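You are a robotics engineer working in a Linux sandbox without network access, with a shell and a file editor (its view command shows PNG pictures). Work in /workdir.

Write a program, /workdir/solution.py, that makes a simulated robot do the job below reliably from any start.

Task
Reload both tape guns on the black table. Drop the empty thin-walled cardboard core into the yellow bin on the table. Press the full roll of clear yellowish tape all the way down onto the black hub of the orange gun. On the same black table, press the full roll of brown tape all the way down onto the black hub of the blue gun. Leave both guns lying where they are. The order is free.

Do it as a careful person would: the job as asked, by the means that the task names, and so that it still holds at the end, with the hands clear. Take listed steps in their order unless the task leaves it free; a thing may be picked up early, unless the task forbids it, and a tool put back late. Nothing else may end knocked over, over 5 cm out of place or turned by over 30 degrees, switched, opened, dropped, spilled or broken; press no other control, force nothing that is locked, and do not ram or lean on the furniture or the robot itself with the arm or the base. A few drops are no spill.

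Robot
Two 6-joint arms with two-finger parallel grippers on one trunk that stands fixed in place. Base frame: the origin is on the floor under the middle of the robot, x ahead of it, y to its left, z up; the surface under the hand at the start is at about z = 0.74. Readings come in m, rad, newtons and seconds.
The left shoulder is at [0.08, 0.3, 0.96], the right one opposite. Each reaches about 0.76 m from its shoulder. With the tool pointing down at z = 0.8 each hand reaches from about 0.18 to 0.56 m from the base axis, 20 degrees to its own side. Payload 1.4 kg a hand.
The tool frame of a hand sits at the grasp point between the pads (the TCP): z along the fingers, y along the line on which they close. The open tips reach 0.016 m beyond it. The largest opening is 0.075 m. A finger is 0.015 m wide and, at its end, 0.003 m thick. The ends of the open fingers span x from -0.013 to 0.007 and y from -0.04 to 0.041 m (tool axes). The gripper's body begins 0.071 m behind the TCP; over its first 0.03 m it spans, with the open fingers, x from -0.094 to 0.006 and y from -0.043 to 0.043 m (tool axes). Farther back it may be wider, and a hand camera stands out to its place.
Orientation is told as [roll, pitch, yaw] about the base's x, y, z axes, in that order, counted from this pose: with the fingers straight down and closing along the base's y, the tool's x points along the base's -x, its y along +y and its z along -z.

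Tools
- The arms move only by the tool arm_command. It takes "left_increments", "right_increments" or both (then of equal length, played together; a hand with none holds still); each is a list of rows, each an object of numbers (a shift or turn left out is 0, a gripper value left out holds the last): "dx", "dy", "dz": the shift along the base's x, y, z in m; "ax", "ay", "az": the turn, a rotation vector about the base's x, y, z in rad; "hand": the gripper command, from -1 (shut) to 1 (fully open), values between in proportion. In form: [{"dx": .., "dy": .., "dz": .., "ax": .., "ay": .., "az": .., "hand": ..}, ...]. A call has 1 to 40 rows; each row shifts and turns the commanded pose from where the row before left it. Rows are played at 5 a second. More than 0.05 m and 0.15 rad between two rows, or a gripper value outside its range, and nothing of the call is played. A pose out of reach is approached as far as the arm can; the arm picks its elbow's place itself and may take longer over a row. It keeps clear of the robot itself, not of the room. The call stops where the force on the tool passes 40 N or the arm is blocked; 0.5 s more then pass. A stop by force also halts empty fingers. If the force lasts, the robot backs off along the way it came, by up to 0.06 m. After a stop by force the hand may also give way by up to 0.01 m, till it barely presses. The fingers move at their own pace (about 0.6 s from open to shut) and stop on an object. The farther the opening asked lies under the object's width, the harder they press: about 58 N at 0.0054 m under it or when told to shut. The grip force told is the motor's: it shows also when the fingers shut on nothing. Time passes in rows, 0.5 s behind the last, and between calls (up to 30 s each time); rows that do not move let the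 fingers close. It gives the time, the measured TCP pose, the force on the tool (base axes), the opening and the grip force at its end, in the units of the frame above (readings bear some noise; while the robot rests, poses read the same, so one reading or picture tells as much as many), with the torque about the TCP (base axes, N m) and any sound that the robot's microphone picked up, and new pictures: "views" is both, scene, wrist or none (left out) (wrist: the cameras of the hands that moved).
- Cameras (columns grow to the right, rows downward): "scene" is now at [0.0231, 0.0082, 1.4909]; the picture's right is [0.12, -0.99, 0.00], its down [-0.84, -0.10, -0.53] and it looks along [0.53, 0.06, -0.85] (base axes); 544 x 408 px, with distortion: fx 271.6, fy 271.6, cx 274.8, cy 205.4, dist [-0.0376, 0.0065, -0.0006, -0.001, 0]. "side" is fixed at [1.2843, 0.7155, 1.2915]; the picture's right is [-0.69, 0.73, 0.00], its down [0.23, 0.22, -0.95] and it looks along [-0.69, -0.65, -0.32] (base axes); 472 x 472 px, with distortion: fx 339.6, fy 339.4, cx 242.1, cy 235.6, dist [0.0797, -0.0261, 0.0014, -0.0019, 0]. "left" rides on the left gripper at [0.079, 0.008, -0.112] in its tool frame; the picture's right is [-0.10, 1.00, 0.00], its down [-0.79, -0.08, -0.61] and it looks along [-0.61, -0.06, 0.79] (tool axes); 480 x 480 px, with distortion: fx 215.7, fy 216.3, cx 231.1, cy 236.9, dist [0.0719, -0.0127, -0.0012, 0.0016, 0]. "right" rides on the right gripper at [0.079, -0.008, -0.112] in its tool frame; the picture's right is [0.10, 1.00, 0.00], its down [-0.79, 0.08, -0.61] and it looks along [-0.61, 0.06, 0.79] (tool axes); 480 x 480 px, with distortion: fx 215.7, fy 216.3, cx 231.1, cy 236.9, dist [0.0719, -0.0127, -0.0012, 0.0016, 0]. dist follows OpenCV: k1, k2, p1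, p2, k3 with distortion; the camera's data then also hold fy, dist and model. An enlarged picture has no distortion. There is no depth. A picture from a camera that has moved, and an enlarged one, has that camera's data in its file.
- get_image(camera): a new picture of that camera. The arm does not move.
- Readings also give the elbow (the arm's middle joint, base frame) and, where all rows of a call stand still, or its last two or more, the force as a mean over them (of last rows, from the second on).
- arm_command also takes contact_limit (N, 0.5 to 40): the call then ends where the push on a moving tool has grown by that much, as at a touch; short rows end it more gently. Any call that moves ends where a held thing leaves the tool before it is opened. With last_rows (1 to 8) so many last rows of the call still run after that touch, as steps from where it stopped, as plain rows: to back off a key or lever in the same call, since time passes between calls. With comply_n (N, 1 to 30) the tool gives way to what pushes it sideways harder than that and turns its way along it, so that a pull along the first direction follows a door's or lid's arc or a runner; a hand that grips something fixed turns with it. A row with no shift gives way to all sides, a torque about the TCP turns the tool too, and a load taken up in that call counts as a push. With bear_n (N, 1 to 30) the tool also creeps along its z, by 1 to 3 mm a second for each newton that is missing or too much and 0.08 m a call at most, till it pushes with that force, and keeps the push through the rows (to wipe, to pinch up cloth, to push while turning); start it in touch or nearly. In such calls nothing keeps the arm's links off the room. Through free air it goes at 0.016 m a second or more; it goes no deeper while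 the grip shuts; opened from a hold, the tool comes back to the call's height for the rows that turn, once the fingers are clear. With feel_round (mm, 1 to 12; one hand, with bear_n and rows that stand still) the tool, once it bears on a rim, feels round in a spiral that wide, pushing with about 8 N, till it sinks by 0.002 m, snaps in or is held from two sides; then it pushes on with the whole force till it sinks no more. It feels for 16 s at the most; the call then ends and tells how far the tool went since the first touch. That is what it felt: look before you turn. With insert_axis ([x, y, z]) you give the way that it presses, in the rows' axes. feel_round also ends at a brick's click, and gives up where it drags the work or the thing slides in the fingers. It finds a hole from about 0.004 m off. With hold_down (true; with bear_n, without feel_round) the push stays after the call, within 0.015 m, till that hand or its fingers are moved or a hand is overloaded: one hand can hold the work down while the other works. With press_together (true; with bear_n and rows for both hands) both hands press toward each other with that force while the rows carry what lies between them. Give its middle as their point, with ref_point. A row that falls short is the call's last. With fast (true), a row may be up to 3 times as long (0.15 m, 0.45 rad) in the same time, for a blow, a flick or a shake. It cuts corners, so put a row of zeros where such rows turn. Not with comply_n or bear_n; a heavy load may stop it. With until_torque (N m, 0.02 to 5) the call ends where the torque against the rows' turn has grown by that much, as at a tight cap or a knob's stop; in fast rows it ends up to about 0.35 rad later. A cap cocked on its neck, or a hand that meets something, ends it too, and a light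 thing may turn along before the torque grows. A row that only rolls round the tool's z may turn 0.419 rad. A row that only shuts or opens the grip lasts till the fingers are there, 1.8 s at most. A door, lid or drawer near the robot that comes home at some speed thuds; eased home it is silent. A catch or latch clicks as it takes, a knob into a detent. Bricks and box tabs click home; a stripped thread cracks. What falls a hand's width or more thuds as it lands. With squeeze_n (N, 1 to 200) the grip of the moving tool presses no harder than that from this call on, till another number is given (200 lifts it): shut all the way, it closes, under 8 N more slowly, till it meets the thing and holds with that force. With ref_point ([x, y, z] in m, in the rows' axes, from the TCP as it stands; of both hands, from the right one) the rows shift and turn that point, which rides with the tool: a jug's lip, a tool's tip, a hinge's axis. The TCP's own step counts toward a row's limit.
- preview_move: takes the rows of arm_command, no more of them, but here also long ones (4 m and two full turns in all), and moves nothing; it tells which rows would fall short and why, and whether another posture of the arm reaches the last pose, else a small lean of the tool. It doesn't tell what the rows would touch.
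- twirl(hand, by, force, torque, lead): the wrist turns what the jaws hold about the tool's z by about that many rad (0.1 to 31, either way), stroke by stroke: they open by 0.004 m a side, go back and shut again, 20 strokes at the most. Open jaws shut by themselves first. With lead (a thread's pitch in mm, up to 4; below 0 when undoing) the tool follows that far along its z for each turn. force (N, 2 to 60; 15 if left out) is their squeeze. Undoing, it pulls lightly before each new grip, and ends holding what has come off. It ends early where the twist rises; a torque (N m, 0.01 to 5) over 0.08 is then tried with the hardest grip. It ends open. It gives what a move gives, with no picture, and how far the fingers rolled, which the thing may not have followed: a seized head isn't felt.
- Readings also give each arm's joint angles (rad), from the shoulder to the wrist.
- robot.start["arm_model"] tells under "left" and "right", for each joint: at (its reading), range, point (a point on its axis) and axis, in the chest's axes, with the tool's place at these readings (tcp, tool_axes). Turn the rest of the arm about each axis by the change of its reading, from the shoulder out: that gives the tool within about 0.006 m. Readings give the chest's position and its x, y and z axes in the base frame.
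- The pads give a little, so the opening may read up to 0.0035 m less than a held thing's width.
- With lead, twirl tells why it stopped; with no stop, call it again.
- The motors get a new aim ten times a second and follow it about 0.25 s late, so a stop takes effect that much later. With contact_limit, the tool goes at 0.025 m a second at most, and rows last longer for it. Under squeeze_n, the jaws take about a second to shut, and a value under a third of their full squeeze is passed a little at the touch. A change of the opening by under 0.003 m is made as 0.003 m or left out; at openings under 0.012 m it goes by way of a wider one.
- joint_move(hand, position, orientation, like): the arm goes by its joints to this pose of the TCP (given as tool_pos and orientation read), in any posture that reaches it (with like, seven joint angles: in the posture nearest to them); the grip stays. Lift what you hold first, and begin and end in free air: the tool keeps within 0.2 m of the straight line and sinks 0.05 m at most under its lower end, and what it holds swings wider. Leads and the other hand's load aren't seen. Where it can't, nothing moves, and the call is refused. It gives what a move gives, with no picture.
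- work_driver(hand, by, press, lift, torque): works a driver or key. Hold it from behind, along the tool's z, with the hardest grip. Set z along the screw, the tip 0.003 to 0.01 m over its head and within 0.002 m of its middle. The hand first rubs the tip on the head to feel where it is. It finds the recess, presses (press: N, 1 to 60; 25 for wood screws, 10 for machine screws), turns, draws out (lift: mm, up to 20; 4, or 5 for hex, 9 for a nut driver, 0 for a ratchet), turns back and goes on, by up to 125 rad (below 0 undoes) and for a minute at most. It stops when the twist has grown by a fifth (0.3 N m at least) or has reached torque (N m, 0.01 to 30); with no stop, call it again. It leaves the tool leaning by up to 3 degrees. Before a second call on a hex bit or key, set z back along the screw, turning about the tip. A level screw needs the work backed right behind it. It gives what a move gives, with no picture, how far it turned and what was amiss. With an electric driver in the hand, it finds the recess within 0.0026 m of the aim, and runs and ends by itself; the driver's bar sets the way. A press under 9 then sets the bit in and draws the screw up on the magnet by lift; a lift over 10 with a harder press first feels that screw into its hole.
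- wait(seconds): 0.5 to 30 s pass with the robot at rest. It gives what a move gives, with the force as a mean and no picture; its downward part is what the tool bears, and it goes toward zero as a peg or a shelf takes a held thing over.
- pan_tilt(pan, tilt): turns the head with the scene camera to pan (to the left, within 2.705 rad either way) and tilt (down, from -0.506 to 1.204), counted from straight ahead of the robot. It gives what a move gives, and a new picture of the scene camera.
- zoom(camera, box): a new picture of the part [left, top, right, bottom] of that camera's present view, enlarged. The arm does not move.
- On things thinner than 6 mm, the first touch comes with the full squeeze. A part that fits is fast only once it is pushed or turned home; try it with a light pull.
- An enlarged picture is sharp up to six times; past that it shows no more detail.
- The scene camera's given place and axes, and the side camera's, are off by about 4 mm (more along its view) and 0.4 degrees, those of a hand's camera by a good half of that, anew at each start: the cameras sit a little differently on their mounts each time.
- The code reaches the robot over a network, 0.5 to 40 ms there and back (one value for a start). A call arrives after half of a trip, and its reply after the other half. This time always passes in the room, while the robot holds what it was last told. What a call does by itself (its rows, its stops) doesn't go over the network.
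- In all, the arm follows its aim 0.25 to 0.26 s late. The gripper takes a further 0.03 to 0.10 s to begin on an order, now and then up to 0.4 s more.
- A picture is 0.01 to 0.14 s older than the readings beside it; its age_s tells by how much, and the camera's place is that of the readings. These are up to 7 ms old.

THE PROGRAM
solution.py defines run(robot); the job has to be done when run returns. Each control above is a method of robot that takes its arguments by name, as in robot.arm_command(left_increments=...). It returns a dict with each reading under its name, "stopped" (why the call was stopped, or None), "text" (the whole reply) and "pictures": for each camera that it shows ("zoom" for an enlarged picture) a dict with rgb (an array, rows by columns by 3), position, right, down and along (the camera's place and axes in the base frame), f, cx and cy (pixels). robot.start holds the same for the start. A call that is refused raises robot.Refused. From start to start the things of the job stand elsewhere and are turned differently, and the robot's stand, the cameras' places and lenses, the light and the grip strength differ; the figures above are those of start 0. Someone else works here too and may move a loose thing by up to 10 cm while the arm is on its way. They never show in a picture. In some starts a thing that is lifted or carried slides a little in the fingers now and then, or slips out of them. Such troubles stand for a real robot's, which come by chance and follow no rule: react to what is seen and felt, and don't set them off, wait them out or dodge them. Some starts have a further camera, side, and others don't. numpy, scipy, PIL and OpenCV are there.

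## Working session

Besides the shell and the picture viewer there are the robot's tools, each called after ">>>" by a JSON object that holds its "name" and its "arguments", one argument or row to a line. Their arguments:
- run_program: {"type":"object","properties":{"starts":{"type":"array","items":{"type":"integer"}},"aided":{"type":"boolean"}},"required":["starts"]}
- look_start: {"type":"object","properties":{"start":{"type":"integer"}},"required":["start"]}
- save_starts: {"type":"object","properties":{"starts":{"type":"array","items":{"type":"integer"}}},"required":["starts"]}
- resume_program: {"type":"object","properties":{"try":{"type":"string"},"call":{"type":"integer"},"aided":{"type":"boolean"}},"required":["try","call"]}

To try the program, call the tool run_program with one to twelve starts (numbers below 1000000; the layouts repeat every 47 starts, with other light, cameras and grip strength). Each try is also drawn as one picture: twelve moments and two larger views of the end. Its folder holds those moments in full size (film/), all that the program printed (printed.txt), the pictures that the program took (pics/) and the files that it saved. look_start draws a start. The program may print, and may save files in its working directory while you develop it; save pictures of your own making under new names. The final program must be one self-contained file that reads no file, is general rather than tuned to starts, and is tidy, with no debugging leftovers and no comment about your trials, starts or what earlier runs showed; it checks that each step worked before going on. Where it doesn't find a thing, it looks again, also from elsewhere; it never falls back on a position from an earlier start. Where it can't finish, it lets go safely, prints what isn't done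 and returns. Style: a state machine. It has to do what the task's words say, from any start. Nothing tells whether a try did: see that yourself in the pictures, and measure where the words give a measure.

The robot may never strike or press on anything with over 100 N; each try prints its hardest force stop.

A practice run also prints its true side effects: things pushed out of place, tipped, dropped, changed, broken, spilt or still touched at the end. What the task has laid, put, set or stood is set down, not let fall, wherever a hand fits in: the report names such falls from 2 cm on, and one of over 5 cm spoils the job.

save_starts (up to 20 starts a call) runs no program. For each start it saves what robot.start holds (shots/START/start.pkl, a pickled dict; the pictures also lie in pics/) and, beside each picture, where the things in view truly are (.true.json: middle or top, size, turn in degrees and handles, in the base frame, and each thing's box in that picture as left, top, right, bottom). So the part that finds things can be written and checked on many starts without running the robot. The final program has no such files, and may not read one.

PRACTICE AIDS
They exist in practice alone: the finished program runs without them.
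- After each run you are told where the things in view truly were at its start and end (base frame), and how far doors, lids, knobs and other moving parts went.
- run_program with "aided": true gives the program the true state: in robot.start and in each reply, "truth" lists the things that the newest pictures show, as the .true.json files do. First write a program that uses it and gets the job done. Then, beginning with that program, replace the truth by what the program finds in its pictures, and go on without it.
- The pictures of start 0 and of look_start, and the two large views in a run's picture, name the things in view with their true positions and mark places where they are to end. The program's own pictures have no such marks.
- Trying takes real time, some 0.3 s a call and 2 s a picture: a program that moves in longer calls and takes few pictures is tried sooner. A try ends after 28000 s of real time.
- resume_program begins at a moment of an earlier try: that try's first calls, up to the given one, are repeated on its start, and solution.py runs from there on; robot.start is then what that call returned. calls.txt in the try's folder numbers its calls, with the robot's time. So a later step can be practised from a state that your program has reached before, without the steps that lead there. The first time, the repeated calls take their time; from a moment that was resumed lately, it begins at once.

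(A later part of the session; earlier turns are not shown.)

```bash
cd /workdir; cat src/e_world.py src/f_plan.py
```

```text
# ---------------------------------------------------------------- the table

# Upright blocks (x0, y0, x1, y1, radius, height) in a gun's frame, whose origin is its hub.
HUB_BLOCKS = [(0, 0, 0, 0, 0.04, HUB_TOP), (0, 0, 0, 0, 0.012, 0.097)]
GUN_BLOCKS = [(0.086, 0.003, 0.086, -0.053, 0.006, 0.079), (0.035, -0.1, 0.062, -0.099, 0.021, 0.084),
              (0.08, -0.088, 0.1, -0.068, 0.006, 0.08), (0.1, -0.068, 0.118, -0.075, 0.004, 0.08),
              (0.02, -0.114, -0.025, -0.122, 0.003, 0.08), (0.105, -0.002, 0.198, 0.026, 0.021, 0.058)]
# The robot's own plate, arm feet and mast, in the base frame.
ROBOT_BLOCKS = [(0.06, -0.34, 0.06, 0.34, 0.107, 0.853), (0.147, -0.425, 0.147, 0.425, 0.02, 0.853),
                (0.06, 0.3, 0.06, 0.3, 0.055, 1.0), (0.06, -0.3, 0.06, -0.3, 0.055, 1.0), (0, 0, 0, 0, 0.05, 1.6)]


@dataclass
class Placed:
    """Where a gun's hub or the bin's middle stands on the table, and which way it lies."""
    foot: np.ndarray
    heading: float

    def to_base(self, points):
        return self.foot + np.asarray(points, float) @ turn(self.heading * UP).T

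    def to_own(self, points):
        return (points - self.foot) @ turn(self.heading * UP)

    def blocks(self, own):
        return [(*self.to_base([x0, y0, 0])[:2], *self.to_base([x1, y1, 0])[:2], radius, TABLE + height)
                for x0, y0, x1, y1, radius, height in own]


@dataclass
class World:
    """What was last seen of the things."""
    tubes: dict = field(default_factory=dict)
    guns: dict = field(default_factory=dict)
    bin: Placed = None

    def blocks(self, without=()):
        blocks = list(ROBOT_BLOCKS)
        for kind, rim in self.tubes.items():
            if kind not in without:
                top = rim.centre[2] + RADIUS[kind] * np.sin(rim.tilt)
                blocks.append((*rim.centre[:2], *rim.foot[:2], RADIUS[kind], top))
        for colour, gun in self.guns.items():
            blocks += gun.blocks(GUN_BLOCKS + ([] if colour in without else HUB_BLOCKS))
        if self.bin:
            x, y, height = BIN_SIZE / [2, 2, 1] - [0.003, 0.003, 0]
            corners = [(x, y), (-x, y), (-x, -y), (x, -y)]
            blocks += self.bin.blocks([(*corners[i - 1], *corners[i], 0.004, height) for i in range(4)])
        return np.array(blocks)

    def clearance(self, centres, radii, without=()):
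        """The least distance from sets of balls to the table and what stands on it."""
        x, y, z = np.moveaxis(centres, -1, 0)
        least = z - TABLE
        for x0, y0, x1, y1, radius, top in self.blocks(without):
            dx, dy = x1 - x0, y1 - y0
            share = np.clip(((x - x0) * dx + (y - y0) * dy) / (dx * dx + dy * dy + 1e-12), 0, 1)
            beside, above = np.hypot(x - x0 - share * dx, y - y0 - share * dy) - radius, z - top
            outside = np.hypot(np.maximum(beside, 0), np.maximum(above, 0))
            least = np.minimum(least, outside + np.minimum(np.maximum(beside, above), 0))
        return (least - radii).min(-1)

    def in_bin(self, point):
        return self.bin is not None and bool((abs(self.bin.to_own(point)[:2]) < BIN_SIZE[:2] / 2).all())

    def over_seat(self, kind):
        """How far a roll on its own hub is from being home; None if it isn't on it."""
        rim, gun = self.tubes.get(kind), self.guns.get(GUN_OF.get(kind))
        if rim is None or gun is None or gap_xy(rim.foot, gun.foot) > 0.012 or rim.foot[2] > TABLE + HUB_TOP - 0.005:
            return None
        return rim.foot[2] - TABLE - SEAT


class Eyes:
    """The cameras. The head camera is levelled on the rims that stand on the table."""

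    def __init__(self, link):
        self.link = link
        self.shift, self.twist = np.zeros(3), np.eye(3)
        self.levelled = False
        self.whole = None

    def corrected(self, picture):
        view = View(picture)
        view.position, view.axes = view.position + view.axes @ self.shift, view.axes @ self.twist
        return view

    def aim(self, pan, tilt):
        self.whole = self.corrected(self.link.call("pan_tilt", pan=float(pan), tilt=float(tilt))["pictures"]["scene"])
        return self.whole

    def overview(self):
        self.whole = self.corrected(self.link.call("get_image", camera="scene")["pictures"]["scene"])
        return self.whole

    def close_up(self, point, half):
        """An enlarged head picture that shows at least `half` metres round a point."""
        size = self.whole.size
        box = size / size[1] * np.clip(half / self.whole.pixel_size(point), size[1] / 12, size[1] / 2)
        middle = np.clip(self.whole.project(point), box, size - box)
        corners = [int(round(v)) for v in np.r_[middle - box, middle + box]]
        return self.corrected(self.link.call("zoom", camera="scene", box=corners)["pictures"]["zoom"])

    def from_hand(self, arm):
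        return View(self.link.call("get_image", camera=arm.name)["pictures"][arm.name])

    def level(self, rims):
        """Find the head camera's error in height and tilt from rims known to stand on the table."""
        view = self.whole

        def misses(x):
            tilt = turn(np.r_[x[1:], 0])
            heights = [view.position[2] + x[0] + (tilt @ (rim.centre - view.position))[2] - TABLE - TUBE_HEIGHT for rim in rims]
            leans = np.ravel([(tilt @ rim.normal)[:2] for rim in rims])
            return np.r_[np.array(heights) / 0.0007, leans / 0.0025, x / [0.006, 0.008, 0.008]]

        x = least_squares(misses, np.zeros(3), x_scale=0.005, loss="soft_l1").x
        tilt = turn(np.r_[x[1:], 0])
        self.shift, self.twist = x[0] * view.axes[2], view.axes.T @ tilt @ view.axes
        for rim in rims:
            rim.centre, rim.normal = view.position + x[0] * UP + tilt @ (rim.centre - view.position), tilt @ rim.normal
        view.position, view.axes = view.position + x[0] * UP, tilt @ view.axes
        self.levelled = True

    @staticmethod
    def places(height, step):
        return grid(np.arange(0.15, 1.0, step), span(0.85, step), [TABLE + height])[:, :, 0]

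    def find_tubes(self, world, wanted):
        """Add the standing tubes of this view to the world, until the wanted kinds are there."""
        found = []
        for guess in rim_guesses(self.whole, self.places(TUBE_HEIGHT + 0.003, 0.0025), UP, 0.7, 15, len(RADIUS) + 3):
            if wanted <= set(world.tubes):
                break
            view = self.close_up(guess, 0.09)
            rim = find_rim(view, guess, within=0.025, least=0.6)
            if rim and abs(rim.foot[2] - TABLE - 0.03) < 0.06:
                kind = "core" if world.in_bin(rim.centre) else tube_kind(view, rim)
                if world.tubes.setdefault(kind, rim) is rim and rim.tilt < 0.04 and abs(rim.foot[2] - TABLE) < 0.02:
                    found.append(rim)
        if found and not self.levelled:
            self.level(found)

    def knob_near(self, foot, colour, within=0.03):
        """A hub's foot from a close look at its knob, or None."""
        top = flat(foot) + (TABLE + KNOB_TOP) * UP
        view = self.close_up(top, within + 0.04)
        if within > 0.05:
            top, score = find_knob(view, top, within, colour)
            if score < KNOB_MATCH or not view.shows(top, 30):
                return None
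            within = 0.006
        top, score = find_knob(view, top, within, colour)
        return top - KNOB_TOP * UP if score >= KNOB_MATCH else None

    def find_gun(self, colour, last=None):
        foot = self.knob_near(last.foot, colour) if last else None
        for guess in [] if foot is not None else gun_guesses(self.whole, self.places(0.05, 0.005), colour):
            foot = self.knob_near(guess, colour, 0.16)
            if foot is not None:
                break
        return None if foot is None else Placed(foot, gun_heading(self.whole, foot, colour))

    def find_bin(self):
        finder = BinFinder(self.whole, TABLE)
        for guess in finder.guesses(self.places(0.07, 0.005)):
            pose, score = finder.fit(guess)
            if score >= BIN_MATCH:
                return Placed(np.r_[pose[:2], TABLE], pose[2])
        return None

    def bin_mouth(self, placed):
        """How yellow each square millimetre of the bin's opening looks."""
        own = grid(span(BIN_SIZE[0] / 2 - 0.008, 0.001), span(BIN_SIZE[1] / 2 - 0.008, 0.001), BIN_SIZE[2:])[:, :, 0]
        view = self.close_up(placed.foot + BIN_SIZE[2] * UP, 0.14)
        return blur(paint(view.colours(placed.to_base(own)), "yellow"), 1.5)

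    def has_moved(self, foot, colour):
        """Whether a thing's colour shows round it where it didn't in the last whole picture."""
        places = foot + grid(span(0.3, 0.004), span(0.3, 0.004), [0.05])[:, :, 0]
        before, now = (blur(paint(view.colours(places), colour), 1.0) for view in (self.whole, self.overview()))
        new = (now > 0.6) & (maximum_filter(before, 5) < 0.2)
        note('new paint', colour, new.sum(), (before > 0.6).sum())
        return new.sum() > 1500

# ---------------------------------------------------------------- planning

TIP = np.array([0.007, 0.0, 0.016])
GRIP_DEPTH = 0.017
HOVER = 0.075
WAY_CLEARANCE = 0.045
YAWS = np.radians(np.arange(-180.0, 180.0, 10.0))


def nominal_load(kind, pitch, side):
    """Where an upright tube lies in a hand that takes its wall; side is where its middle is."""
    axes = tool_axes(0.0, pitch)
    middle = (RADIUS[kind] + BORE) / 2 - 0.001
    ahead = 0.0075 - 0.006 * np.tan(pitch)
    centre = axes @ TIP + [ahead, side * middle, GRIP_DEPTH]
    return Load(kind, centre @ axes, UP @ axes)


def pose_for(load, centre, axes):
    return centre - apply(axes, load.centre), axes


def rate(arm, world, position, axes, opening, without, load=None):
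    """The cost of poses for nearness to joint ends and obstacles; infinite where they won't do."""
    angles, slack = arm.linkage.angles(position, axes), arm.linkage.slack(position, axes)
    centres, radii = arm.balls(position, axes, opening, load)
    clear = world.clearance(centres, radii, without)
    joints = arm.linkage.joints(angles)
    upper = joints[..., 0, None, :] + np.linspace(0, 1, 6)[:, None] * (joints[..., 1, None, :] - joints[..., 0, None, :])
    camera = position + apply(axes, hand_balls(0.0)[-1, :3])
    clear = np.minimum(clear, np.linalg.norm(upper - camera[..., None, :], axis=-1).min(-1) - 0.075)
    cost = 4 * np.maximum(0.3 - slack, 0) + 100 * np.maximum(0.025 - clear, 0) + 0.25 * abs(angles[..., 4:]).sum(-1)
    cost += 2 * np.maximum(np.linalg.norm(position - arm.linkage.base, axis=-1) - 0.45, 0)
    return np.where((slack > 0.07) & (clear > 0.005), cost, np.inf)


def hiding_cost(arm, eye, load, position, axes):
    """The cost of poses for how much of a held rim the arm hides from the head camera."""
    centres, radii = arm.balls(position, axes, wall(load.kind))
    joints = arm.linkage.joints(arm.linkage.angles(position, axes))
    limbs = [joints[..., i, :] * (1 - s) + joints[..., i + 1, :] * s for i in (1, 2) for s in np.linspace(0, 1, 7 - 2 * i)]
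    centres = np.concatenate([centres, np.stack(limbs, -2)], -2) - eye
    radii = np.r_[radii, np.full(len(limbs), 0.045)]
    rim = position[..., None, :] + (load.centre + CARD * spokes(load.normal, 16)) @ np.swapaxes(axes, -1, -2) - eye
    along = unit(rim) @ np.swapaxes(centres, -1, -2)
    off = (centres ** 2).sum(-1)[..., None, :] - along ** 2
    hidden = ((off < radii ** 2) & (along < np.linalg.norm(rim, axis=-1)[..., None])).any(-1).mean(-1)
    return 8 * np.maximum(hidden - 0.25, 0)


def best_axes(arm, world, load, rim, heights, opening, without, eye=None):
    """The best way round a tube for a hand that holds it at some heights over a rim: cost and tool axes."""
    straight = turn_onto(FINGERS_DOWN @ load.normal, UP) @ FINGERS_DOWN
    ways = turn_onto(UP, rim.normal) @ turn(np.multiply.outer(YAWS, UP)) @ straight
    position, axes = pose_for(load, rim.centre + np.multiply.outer(heights, rim.normal), np.repeat(ways[:, None], len(heights), 1))
    cost = rate(arm, world, position, axes, opening, without)
    if eye is not None:
        cost += hiding_cost(arm, eye, load, position, axes)
    return cost.max(1).min(), ways[cost.max(1).argmin()]


def standing_at(spot, lift=0.0):
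    return Rim(flat(spot) + (TABLE + TUBE_HEIGHT + lift) * UP, UP)


def plan_pick(arm, world, load, rim):
    return best_axes(arm, world, load, rim, [0.0, 0.04, HOVER, 0.1], wall(load.kind) + GRASP_PLAY, [load.kind])


def plan_mount(arm, world, load, eye):
    colour = GUN_OF[load.kind]
    seat = standing_at(world.guns[colour].foot, SEAT)
    return best_axes(arm, world, load, seat, [0.012, 0.06, 0.135], wall(load.kind) + RELEASE_PLAY, [load.kind, colour], eye)


def plan_stand(arm, world, load, spot):
    return best_axes(arm, world, load, standing_at(spot), [0.0, 0.04, 0.1], wall(load.kind) + GRASP_PLAY, [load.kind])


def plan_drop(arm, world, load, eye):
    """The best pose from which to let the core go into the bin, with its cost."""
    own = grid(np.arange(-0.05, 0.066, 0.015), span(0.014, 0.007), [0.0]).reshape(-1, 3)
    spots = world.bin.to_base(own)
    toward = bearing(world.bin.foot - arm.linkage.base)
    turns = grid(toward + span(0.6, 0.15), np.radians(np.arange(10.0, 91.0, 10.0))).reshape(-1, 2)
    axes = tool_axes(*turns.T)
    tilt = np.arccos(np.clip(apply(axes, load.normal)[:, 2], -1, 1))
    middle = load.centre - TUBE_HEIGHT / 2 * load.normal
    above = TABLE + BIN_SIZE[2] + 0.08
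    position = spots[:, None] - apply(axes, middle) + (above - TABLE) * UP
    spot, way = np.nonzero((arm.linkage.slack(position, axes) > 0.07) & (tilt < 1.15))
    if not len(spot):
        return np.inf, None
    position, axes = position[spot, way], axes[way]
    body = load.balls()
    inside = world.bin.to_own(position[:, None] + body[:, :3] @ np.swapaxes(axes, -1, -2))
    room = np.minimum(0.07 - abs(inside[..., 1]), np.minimum(0.108 - inside[..., 0], inside[..., 0] + 0.102)) - body[:, 3]
    room = room.min(1)
    cost = np.where(room > 0.008, 100 * np.maximum(0.03 - room, 0), np.inf) + 1.5 * tilt[way] ** 2 + 0.5 * abs(turns[way, 0] - toward)
    keep = np.argsort(cost)[:60]
    cost = cost[keep] + 0.6 * hiding_cost(arm, eye, load, position[keep], axes[keep])
    sinks = np.arange(0.0, 0.15, 0.02)
    position = position[keep, None] - np.multiply.outer(sinks, UP)
    axes = np.repeat(axes[keep, None], len(sinks), 1)
    on_way = np.maximum.accumulate(rate(arm, world, position, axes, DROP_OPENING, ["core"], load), 1)
    cost = cost[:, None] + on_way + 10 * (sinks[-1] - sinks)
    best = np.unravel_index(cost.argmin(), cost.shape)
    return cost[best], (position[best], axes[best], sinks[best[1]])


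def plan_press(arm, world, kind, rim):
    """The best way to put both open fingertips on a roll's face: cost, axes, TCP from the rim."""
    ways = grid(YAWS, np.radians(np.arange(10.0, 66.0, 5.0)), [-1.0, 1.0]).reshape(-1, 3)
    axes = tool_axes(ways[:, 0], ways[:, 1])
    chord = 0.027 * ways[:, 2:] * heading(ways[:, 0])
    offset = chord - apply(axes, TIP)
    heights = np.array([-0.004, 0.03, HOVER])
    position = rim.centre + offset[:, None] + np.multiply.outer(heights, UP)
    stack = np.repeat(axes[:, None], len(heights), 1)
    cost = rate(arm, world, position, stack, OPEN, [kind, GUN_OF[kind]]).max(1)
    cost += np.where(arm.linkage.slack(position[:, 0] - 0.04 * UP, axes) > 0.05, 0, np.inf)
    cost += 1.5 * abs(ways[:, 1] - 0.35) + 0.3 * (ways[:, 2] > 0) + 400 * chord @ flat(rim.normal)
    best = cost.argmin()
    return cost[best], axes[best], offset[best]


@dataclass
class Errand:
    """One tube's trip: which arm takes it how, and to where ("hub", "bin" or "table")."""
    cost: float
    arm: Arm
    load: Load
    axes: np.ndarray
    goal: str
    spot: np.ndarray = None


def holds(kind):
    """The ways to hold a tube, with what each costs."""
    best = 0.6 if kind == "core" else 0.4
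    for pitch in np.radians(np.arange(0.0, 41.0 if kind == "core" else 61.0, 5.0)):
        for side in (1, -1):
            yield 2.5 * abs(pitch - best), nominal_load(kind, pitch, side)


def rank_holds(arms, kind, ending):
    """Every arm and hold for which an ending can be planned, the cheapest first."""
    ways = [(cost + ending(arm, load)[0], arm, load) for arm in arms for cost, load in holds(kind)]
    return sorted((way for way in ways if np.isfinite(way[0])), key=lambda way: way[0])


def best_errand(world, rim, ways, goal, spot=None):
    best = None
    for cost, arm, load in ways:
        if best and cost >= best.cost:
            break
        extra, axes = plan_pick(arm, world, load, rim)
        if np.isfinite(extra) and (best is None or cost + extra < best.cost):
            best = Errand(cost + extra, arm, load, axes, goal, spot)
    return best


def free_spots(world, kind):
    """Places with room for a tube; they lie between things, so they are on the table."""
    feet = [rim.foot for rim in world.tubes.values()] + [gun.foot for gun in world.guns.values()]
    feet += [gun.to_base([0.19, 0.025, 0]) for gun in world.guns.values()]
    hull = cv2.convexHull(np.array(feet, np.float32)[:, :2].copy())
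    spots = grid(np.arange(0.2, 0.8, 0.03), span(0.7, 0.03), [TABLE + 0.03]).reshape(-1, 3)
    spots = spots[[cv2.pointPolygonTest(hull, (float(x), float(y)), True) > -0.01 for x, y, _ in spots]]
    ring = spots[:, None] + np.vstack([np.zeros(3), (RADIUS[kind] - 0.005) * spokes(UP, 12), 0.025 * spokes(UP, 6)])
    return spots[world.clearance(ring, 0.005, [kind]) > 0.02]


def plan_relay(arms, world, kind, ways):
    """A trip to a free place from which the tube can be brought home."""
    rim = world.tubes[kind]
    options = []
    for spot in free_spots(world, kind):
        onward = best_errand(world, standing_at(spot), ways[:3], "table")
        if onward and gap_xy(spot, rim.centre) > 0.04:
            options.append((onward.cost + 2 * gap_xy(spot, rim.centre), spot))
    for _, spot in sorted(options, key=lambda option: option[0])[:8]:
        stands = rank_holds(arms, kind, lambda arm, load: plan_stand(arm, world, load, spot))
        errand = best_errand(world, rim, stands, "table", spot)
        if errand:
            return errand
    return None


def plan_errand(arms, world, kind, eye, relay):
    """The trip that brings a tube home or, with relay and failing that, nearer to it."""
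    ending, goal = (plan_drop, "bin") if kind == "core" else (plan_mount, "hub")
    ways = rank_holds(arms, kind, lambda arm, load: ending(arm, world, load, eye))
    errand = best_errand(world, world.tubes[kind], ways, goal)
    return plan_relay(arms, world, kind, ways) if relay and ways and errand is None else errand


def plan_way(arm, world, goal, without):
    """Poses from where the tool is told to be to a goal: up as far as needed, across, and down."""
    linkage, ends = arm.linkage, (arm.told, goal)
    lowest = min(end[0][2] for end in ends) if arm.load else max(end[0][2] for end in ends)
    best = None
    for level in lowest + np.arange(0.0, 0.25, 0.015):
        raised = []
        for position, axes in ends:
            steps = position + np.multiply.outer(np.linspace(0, max(level - position[2], 0), 12), UP)
            fine = np.minimum.accumulate(linkage.slack(steps, np.repeat(axes[None], 12, 0)) > 0.15)
            raised.append(linkage.angles(steps[max(fine.sum() - 1, 0)], axes))
        path = linkage.pose(raised[0] + np.linspace(0, 1, 40)[:, None] * (raised[1] - raised[0]))
        clear = world.clearance(*arm.balls(*path, max(arm.gap, arm.opening), arm.load), without).min()
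        if best is None or clear > best[0] + 0.002:
            best = clear, path
        if clear >= WAY_CLEARANCE:
            break
    if best[0] < 0.003:
        raise Setback(f"no free way for the {arm.name} arm")
    positions = np.vstack([ends[0][0], best[1][0], goal[0]])
    turns = Rotation.from_matrix([ends[0][1], *best[1][1], goal[1]])
    pace = 0.028 if arm.load else 0.04
    lengths = np.maximum(np.linalg.norm(np.diff(positions, axis=0), axis=1) / pace, (turns[1:] * turns[:-1].inv()).magnitude() / 0.12)
    times = np.r_[0, np.cumsum(lengths + 1e-6)]
    count = int(times[-1] * 1.15) + 2
    share = np.arange(1, count + 1) / count
    moments = np.minimum(times[-1] * (share - 0.5 * np.sin(2 * np.pi * share) / (2 * np.pi)), times[-1])
    return list(zip(np.stack([np.interp(moments, times, p) for p in positions.T], -1), Slerp(times, turns)(moments).as_matrix()))
```

```bash
cd /workdir; cat src/b_vision.py src/c_things.py; cat build.py
```

```text
# ---------------------------------------------------------------- seeing

class View:
    """A picture together with its camera."""

    def __init__(self, picture):
        self.rgb = np.asarray(picture["rgb"], np.float32)
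        self.white = self.rgb.min(axis=2)
        self.size = np.array(self.white.shape[::-1])
        self.position = np.array(picture["position"], float)
        axes = np.array([picture["right"], picture["down"], picture["along"]], float).T
        self.axes = Rotation.from_matrix(axes).as_matrix()
        self.focal = np.array([picture["f"], picture.get("fy", picture["f"])], float)
        self.middle = np.array([picture["cx"], picture["cy"]], float)
        self.dist = np.array(picture.get("dist", np.zeros(5)), float)

    def project(self, points):
        local = (np.asarray(points, float) - self.position) @ self.axes
        depth = np.maximum(local[..., 2], 1e-3)
        x, y = (np.clip(local[..., i] / depth, -1.8, 1.8) for i in (0, 1))
        k1, k2, p1, p2, k3 = self.dist
        r = x * x + y * y
        gain = 1 + r * (k1 + r * (k2 + r * k3))
        bent = np.stack([x * gain + 2 * p1 * x * y + p2 * (r + 2 * x * x),
                         y * gain + p1 * (r + 2 * y * y) + 2 * p2 * x * y], -1)
        return bent * self.focal + self.middle

    def shows(self, points, margin=0):
        pixels = self.project(points)
        return ((pixels >= margin) & (pixels <= self.size - 1 - margin)).all(-1)

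    def pixel_size(self, point):
        return float((point - self.position) @ self.axes[:, 2] / self.focal[0])

    def at_pixels(self, image, pixels, mode="nearest"):
        return map_coordinates(image, [pixels[..., 1], pixels[..., 0]], order=1, mode=mode)

    def sample(self, image, points):
        return self.at_pixels(image, self.project(points), "constant")

    def colours(self, points):
        pixels = self.project(points)
        return np.stack([self.at_pixels(self.rgb[..., i], pixels, "constant") for i in range(3)], -1)

    def slide_to_height(self, point, z):
        """The point at height z that lies on the same line of sight."""
        ray = point - self.position
        return self.position + ray * (z - self.position[2]) / ray[2]


def blur(image, sigma):
    return cv2.GaussianBlur(image, (0, 0), sigma)


@dataclass
class Rim:
    """The bright cardboard circle at a tube's end; support is the share of it that was seen."""
    centre: np.ndarray
    normal: np.ndarray
    support: float = 1.0

    @property
    def tilt(self):
        return angle_between(self.normal, UP)

    @property
    def foot(self):
        return self.centre - TUBE_HEIGHT * self.normal


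def ridge_image(view, sigma):
    """Thin bright lines, relative to their surroundings."""
    wide = blur(view.white, 3 * sigma)
    return np.clip((blur(view.white, sigma) - wide) / (wide + 20), -0.3, 0.3)


def rim_guesses(view, places, normal, sigma, apart, count):
    """Those of a grid of places round which a rim-sized bright circle shows best."""
    ridge = ridge_image(view, sigma)
    circle = (BORE + CARD) / 2 * spokes(normal, 32)
    score = sum(view.sample(ridge, places + offset) for offset in circle) / len(circle)
    return [places[i] for i in peaks(score, apart, count)]


def rim_edges(view, centre, normal, reach):
    """Where the bright band crosses the normals of a supposed rim, within reach pixels."""
    out = spokes(normal, 90)
    inner, outer = view.project(centre + BORE * out), view.project(centre + CARD * out)
    middle = (inner + outer) / 2
    along = np.roll(middle, -1, 0) - np.roll(middle, 1, 0)
    across = unit(along[:, ::-1] * [1, -1])
    width = ((outer - inner) * across).sum(1)
    across *= np.sign(width)[:, None]
    half = np.maximum(abs(width) / 2, 1.0)[:, None]
    shifts = span(reach, 0.25)

    def profile(offset):
        return view.at_pixels(view.white, middle[:, None] + across[:, None] * (shifts + offset)[..., None])

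    rise = profile(0.9 - half) - profile(-0.9 - half)
    fall = profile(half - 0.9) - profile(half + 0.9)
    band = np.sqrt(np.maximum(rise, 0) * np.maximum(fall, 0))
    rows, best = np.arange(len(band)), band.argmax(1)
    seen = (best > 0) & (best < len(shifts) - 1)
    best = np.clip(best, 1, len(shifts) - 2)
    before, top, after = (band[rows, best + i] for i in (-1, 0, 1))
    seen &= top > 5 + 0.07 * profile(0 * half)[rows, best]
    shift = shifts[best] + 0.125 * (before - after) / np.minimum(before - 2 * top + after, -1e-6)
    return seen, middle + across * shift[:, None], across


def refine_rim(view, centre, normal, lean):
    """Fit a rim's place and tilt; lean is how far its tilt is expected to be off."""
    frame = turn_onto(UP, normal)
    out = spokes(normal, 90)
    band = (CARD - BORE) / view.pixel_size(centre)
    state = np.zeros(5)

    def pose(x):
        return centre + x[:3] * 0.01, turn(frame[:, :2] @ x[3:] * lean)

    for reach in (max(1.3 * band, 5), max(0.8 * band, 3.5), 3, 2):
        place, tilt = pose(state)
        seen, pixels, across = rim_edges(view, place, tilt @ normal, reach)
        if seen.sum() < 20:
            return None

        def misses(x):
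            place, tilt = pose(x)
            points = place + (BORE + CARD) / 2 * out[seen] @ tilt.T
            return np.r_[((view.project(points) - pixels[seen]) * across[seen]).sum(1), 0.1 * x[:3], 0.3 * x[3:]]

        fit = least_squares(misses, state, loss="cauchy", f_scale=reach / 6, max_nfev=20)
        state = fit.x
    place, tilt = pose(state)
    return Rim(place, tilt @ normal, float((abs(fit.fun[:-5]) < 0.6).sum() / len(out)))


def find_rim(view, centre, normal=UP, within=0.02, lean=0.1, least=0.4):
    """The best rim near a supposed one, or None."""
    sight = unit(centre - view.position)
    frame = turn_onto(UP, sight)
    depth = np.linalg.norm(centre - view.position)
    layers = span(within, 0.04 * depth)
    places = centre + grid(span(within, 0.0015), span(within, 0.0015), layers) @ frame.T
    sigma = max(0.0013 / view.pixel_size(centre), 1.0)
    best = None
    for guess in rim_guesses(view, places, normal, sigma, 3, 5):
        rim = refine_rim(view, guess, normal, lean)
        if rim and rim.support >= least and (best is None or rim.support > best.support):
            best = rim
            if best.support > 0.7:
                break
    return best


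def tube_kind(view, rim):
    """Tell the tubes apart by what lies just outside the cardboard."""
    out = spokes(rim.normal, 48)
    card = np.median(view.colours(rim.centre + (BORE + CARD) / 2 * out), axis=0)
    wound = view.colours(rim.centre + 0.049 * out) / np.maximum(card, 1)
    red, green, _ = np.median(wound, axis=0)
    if np.quantile(wound[:, 0], 0.35) < 0.36:
        return "core"
    return "brown" if red > 1.08 * green else "clear"


def paint(rgb, colour):
    """How much each pixel is of a gun's or the bin's colour, from 0 to 1."""
    red, green, blue = np.moveaxis(rgb, -1, 0)
    if colour == "orange":
        share = (red - 1.2 * green) / (red + 25) / 0.3
    elif colour == "blue":
        share = ((blue - red) / (blue + 40) - 0.25) / 0.25 * (green > 0.3 * blue)
    else:
        share = ((np.minimum(red, green) - blue) / (np.maximum(red, green) + 25) - 0.3) / 0.3
    return np.clip(share, 0, 1).astype(np.float32)


def gun_guesses(view, places, colour):
    step = abs(places[1, 0, 0] - places[0, 0, 0])
    colours = view.colours(places)
    bright = np.clip(colours.max(-1) / 150, 0, 1)
    score = blur(paint(colours, colour) * bright, 0.04 / step)
    return [places[i] for i in peaks(score - 0.01, int(0.12 / step), 3)]


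def knob_pattern(lean, step):
    """A hub's top as seen on the plane of its knob; lean is the shift per unit of depth."""
    xy = grid(span(0.045, step), span(0.045, step))

    def disc(radius, depth):
        return np.linalg.norm(xy - lean * depth, axis=-1) < radius

    nut, washer = disc(0.0055, -0.002), disc(0.0078, 0.0)
    knob = np.any([disc(0.0113, depth) for depth in np.linspace(0, 0.011, 6)], axis=0)
    mask = (disc(0.026, 0.017) | disc(0.0135, 0.0)).astype(np.float32)
    colour = (knob & ~washer & ~nut).astype(np.float32)
    white = np.maximum(nut, 0.4 * washer).astype(np.float32)
    return blur(colour, 0.0007 / step), blur(white, 0.0007 / step), mask


def find_knob(view, around, within, colour):
    """The middle of a hub's knob on the level of `around`, and how well it matches."""
    step = 0.0005 if within < 0.05 else 0.001
    sight = view.position - around
    pattern, white, mask = knob_pattern(sight[:2] / sight[2], step)
    offsets = span(within + 0.045, step)
    places = around + grid(offsets, offsets, [0.0])[:, :, 0]
    colours = view.colours(places)

    def match(image, template):
        image = image + 0.02 * (np.indices(image.shape).sum(0) % 2).astype(np.float32)
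        return np.nan_to_num(cv2.matchTemplate(image, template, cv2.TM_CCOEFF_NORMED, mask=mask))

    score = (match(paint(colours, colour), pattern) + match(colours.min(-1) / 255, white)) / 2
    row, column = np.unravel_index(score.argmax(), score.shape)
    return places[row + len(mask) // 2, column + len(mask) // 2], float(score.max())


def gun_heading(view, hub, colour):
    """Which way a gun lies: the turn that best lays its painted parts on its colour."""
    handle = [(x, 0.27 * x - 0.027 + side, 0.055) for x in np.linspace(0.11, 0.2, 7) for side in (-0.013, 0.013)]
    head = [(x, y, 0.082) for x in (0.025, 0.035, 0.06, 0.07) for y in (-0.092, -0.108)]
    plate = [(x, y, 0.003) for x in (0.03, 0.05) for y in (-0.05, -0.07)]
    parts = np.array(handle + head + plate)
    painted = blur(paint(view.rgb, colour), 0.004 / view.pixel_size(hub))
    angles = np.radians(np.arange(0.0, 360.0, 2.0))
    return max(angles, key=lambda a: view.sample(painted, hub + parts @ turn(a * UP).T).mean())


def bin_outline():
    """Corners of the bin in its own frame: x runs from its low end to its high end."""
    length, width, height = BIN_SIZE / [2, 2, 1]
    side = [(-length, 1.0, height), (length, 1.0, height), (length, 0.94, 0.0),
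            (-length + 0.028, 0.94, 0.0), (-length + 0.012, 0.97, 0.068)]
    corners = np.array([(x, sign * y * width, z) for sign in (1, -1) for x, y, z in side])
    edges = [(i + k, (i + 1) % 5 + k) for k in (0, 5) for i in range(5)] + [(i, i + 5) for i in (1, 2, 3, 4)]
    return corners, np.array(edges)


class BinFinder:
    """Scores poses (x, y, turn) of the bin against a picture."""

    def __init__(self, view, level):
        self.view, self.level = view, level
        self.yellow = paint(view.rgb, "yellow") * np.clip(view.rgb[..., 0] / 70, 0, 1)
        self.corners, self.edges = bin_outline()

    def placed(self, pose):
        return np.array([pose[0], pose[1], self.level]) + self.corners @ turn(pose[2] * UP).T

    def outline(self, pose):
        pixels = self.view.project(self.placed(pose)).astype(np.float32)
        return cv2.convexHull(pixels)[:, 0]

    def patch_score(self, pose):
        """Yellow within the outline, less what yellow lies just outside it."""
        hull = self.outline(pose)
        share = np.linspace(0.1, 0.9, 5)[:, None, None]
        border = (hull * share + np.roll(hull, -1, 0) * (1 - share)).reshape(-1, 2)
        weight = np.tile(np.linalg.norm(hull - np.roll(hull, -1, 0), axis=1), 5) + 1e-6
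        middle = np.average(border, axis=0, weights=weight)
        levels = [np.average(self.view.at_pixels(self.yellow, middle + (border - middle) * k, "constant"), weights=weight)
                  for k in (0.4, 0.75, 0.93, 1.08, 1.2)]
        return float(np.mean(levels[:3]) - np.mean(levels[3:]))

    def edge_score(self, pose, image, reach):
        """The share of the bin's visible edges that the picture shows."""
        ends = self.view.project(self.placed(pose))[self.edges]
        sight = (self.view.position - [pose[0], pose[1], self.level]) @ turn(pose[2] * UP)
        left, right = sight[1] > 0.075, sight[1] < -0.075
        high, low = sight[0] > 0.117, sight[0] < -0.117
        visible = np.array([1, left or high, left, left or low, 1, 1, right or high, right, right or low, 1,
                            1, high, low, not high or left or right], float)
        along = ends[:, 1] - ends[:, 0]
        across = unit(along[:, ::-1] * [1, -1]) * reach
        points = ends[:, None, 0] + along[:, None] * np.linspace(0.06, 0.94, 14)[:, None]
        step = sum(abs(self.view.at_pixels(c, points + across[:, None]) - self.view.at_pixels(c, points - across[:, None]))
                   for c in image)
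        return float(np.average(np.tanh(step / 0.25).mean(1), weights=visible * np.linalg.norm(along, axis=1) + 1e-6))

    def guesses(self, places):
        step = abs(places[1, 0, 0] - places[0, 0, 0])
        yellow = self.view.sample(self.yellow, places)
        score = blur(yellow, 0.05 / step) - 0.8 * blur(yellow, 0.13 / step)
        return [places[i] for i in peaks(score, int(0.12 / step), 4)]

    def fit(self, around):
        """The best pose near a place, and its score."""
        def polish(score, pose, size):
            simplex = np.vstack([pose, pose + np.diag([size, size, 8 * size])])
            options = dict(initial_simplex=simplex, xatol=size / 15, fatol=1e-3, maxfev=90)
            result = minimize(lambda p: -score(p), pose, method="Nelder-Mead", options=options)
            return result.x, -result.fun

        pixel = self.view.pixel_size(around)
        logs = [np.log(self.view.rgb[..., i] + 25) for i in (0, 2)]
        coarse, fine = (max(size / pixel, 0.7) for size in (0.003, 0.001))
        images = {sigma: [blur(c, sigma) for c in logs] for sigma in (coarse, fine)}
        rough = [polish(self.patch_score, np.array([around[0], around[1], a]), 0.03) for a in np.arange(8) * np.pi / 4]
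        best = None
        for pose, _ in sorted(rough, key=lambda item: -item[1])[:4]:
            for sigma, size in ((coarse, 0.008), (fine, 0.003)):
                pose, score = polish(lambda p: self.edge_score(p, images[sigma], 1.5 * sigma) + self.patch_score(p), pose, size)
            if best is None or score > best[1]:
                best = pose, score
        return best

import glob,sys
s=''.join(open(f).read() for f in sorted(glob.glob('/workdir/src/[a-y]_*.py')))
if len(sys.argv)>1: s+=open(sys.argv[1]).read()
open('/workdir/solution.py','w').write(s)
```

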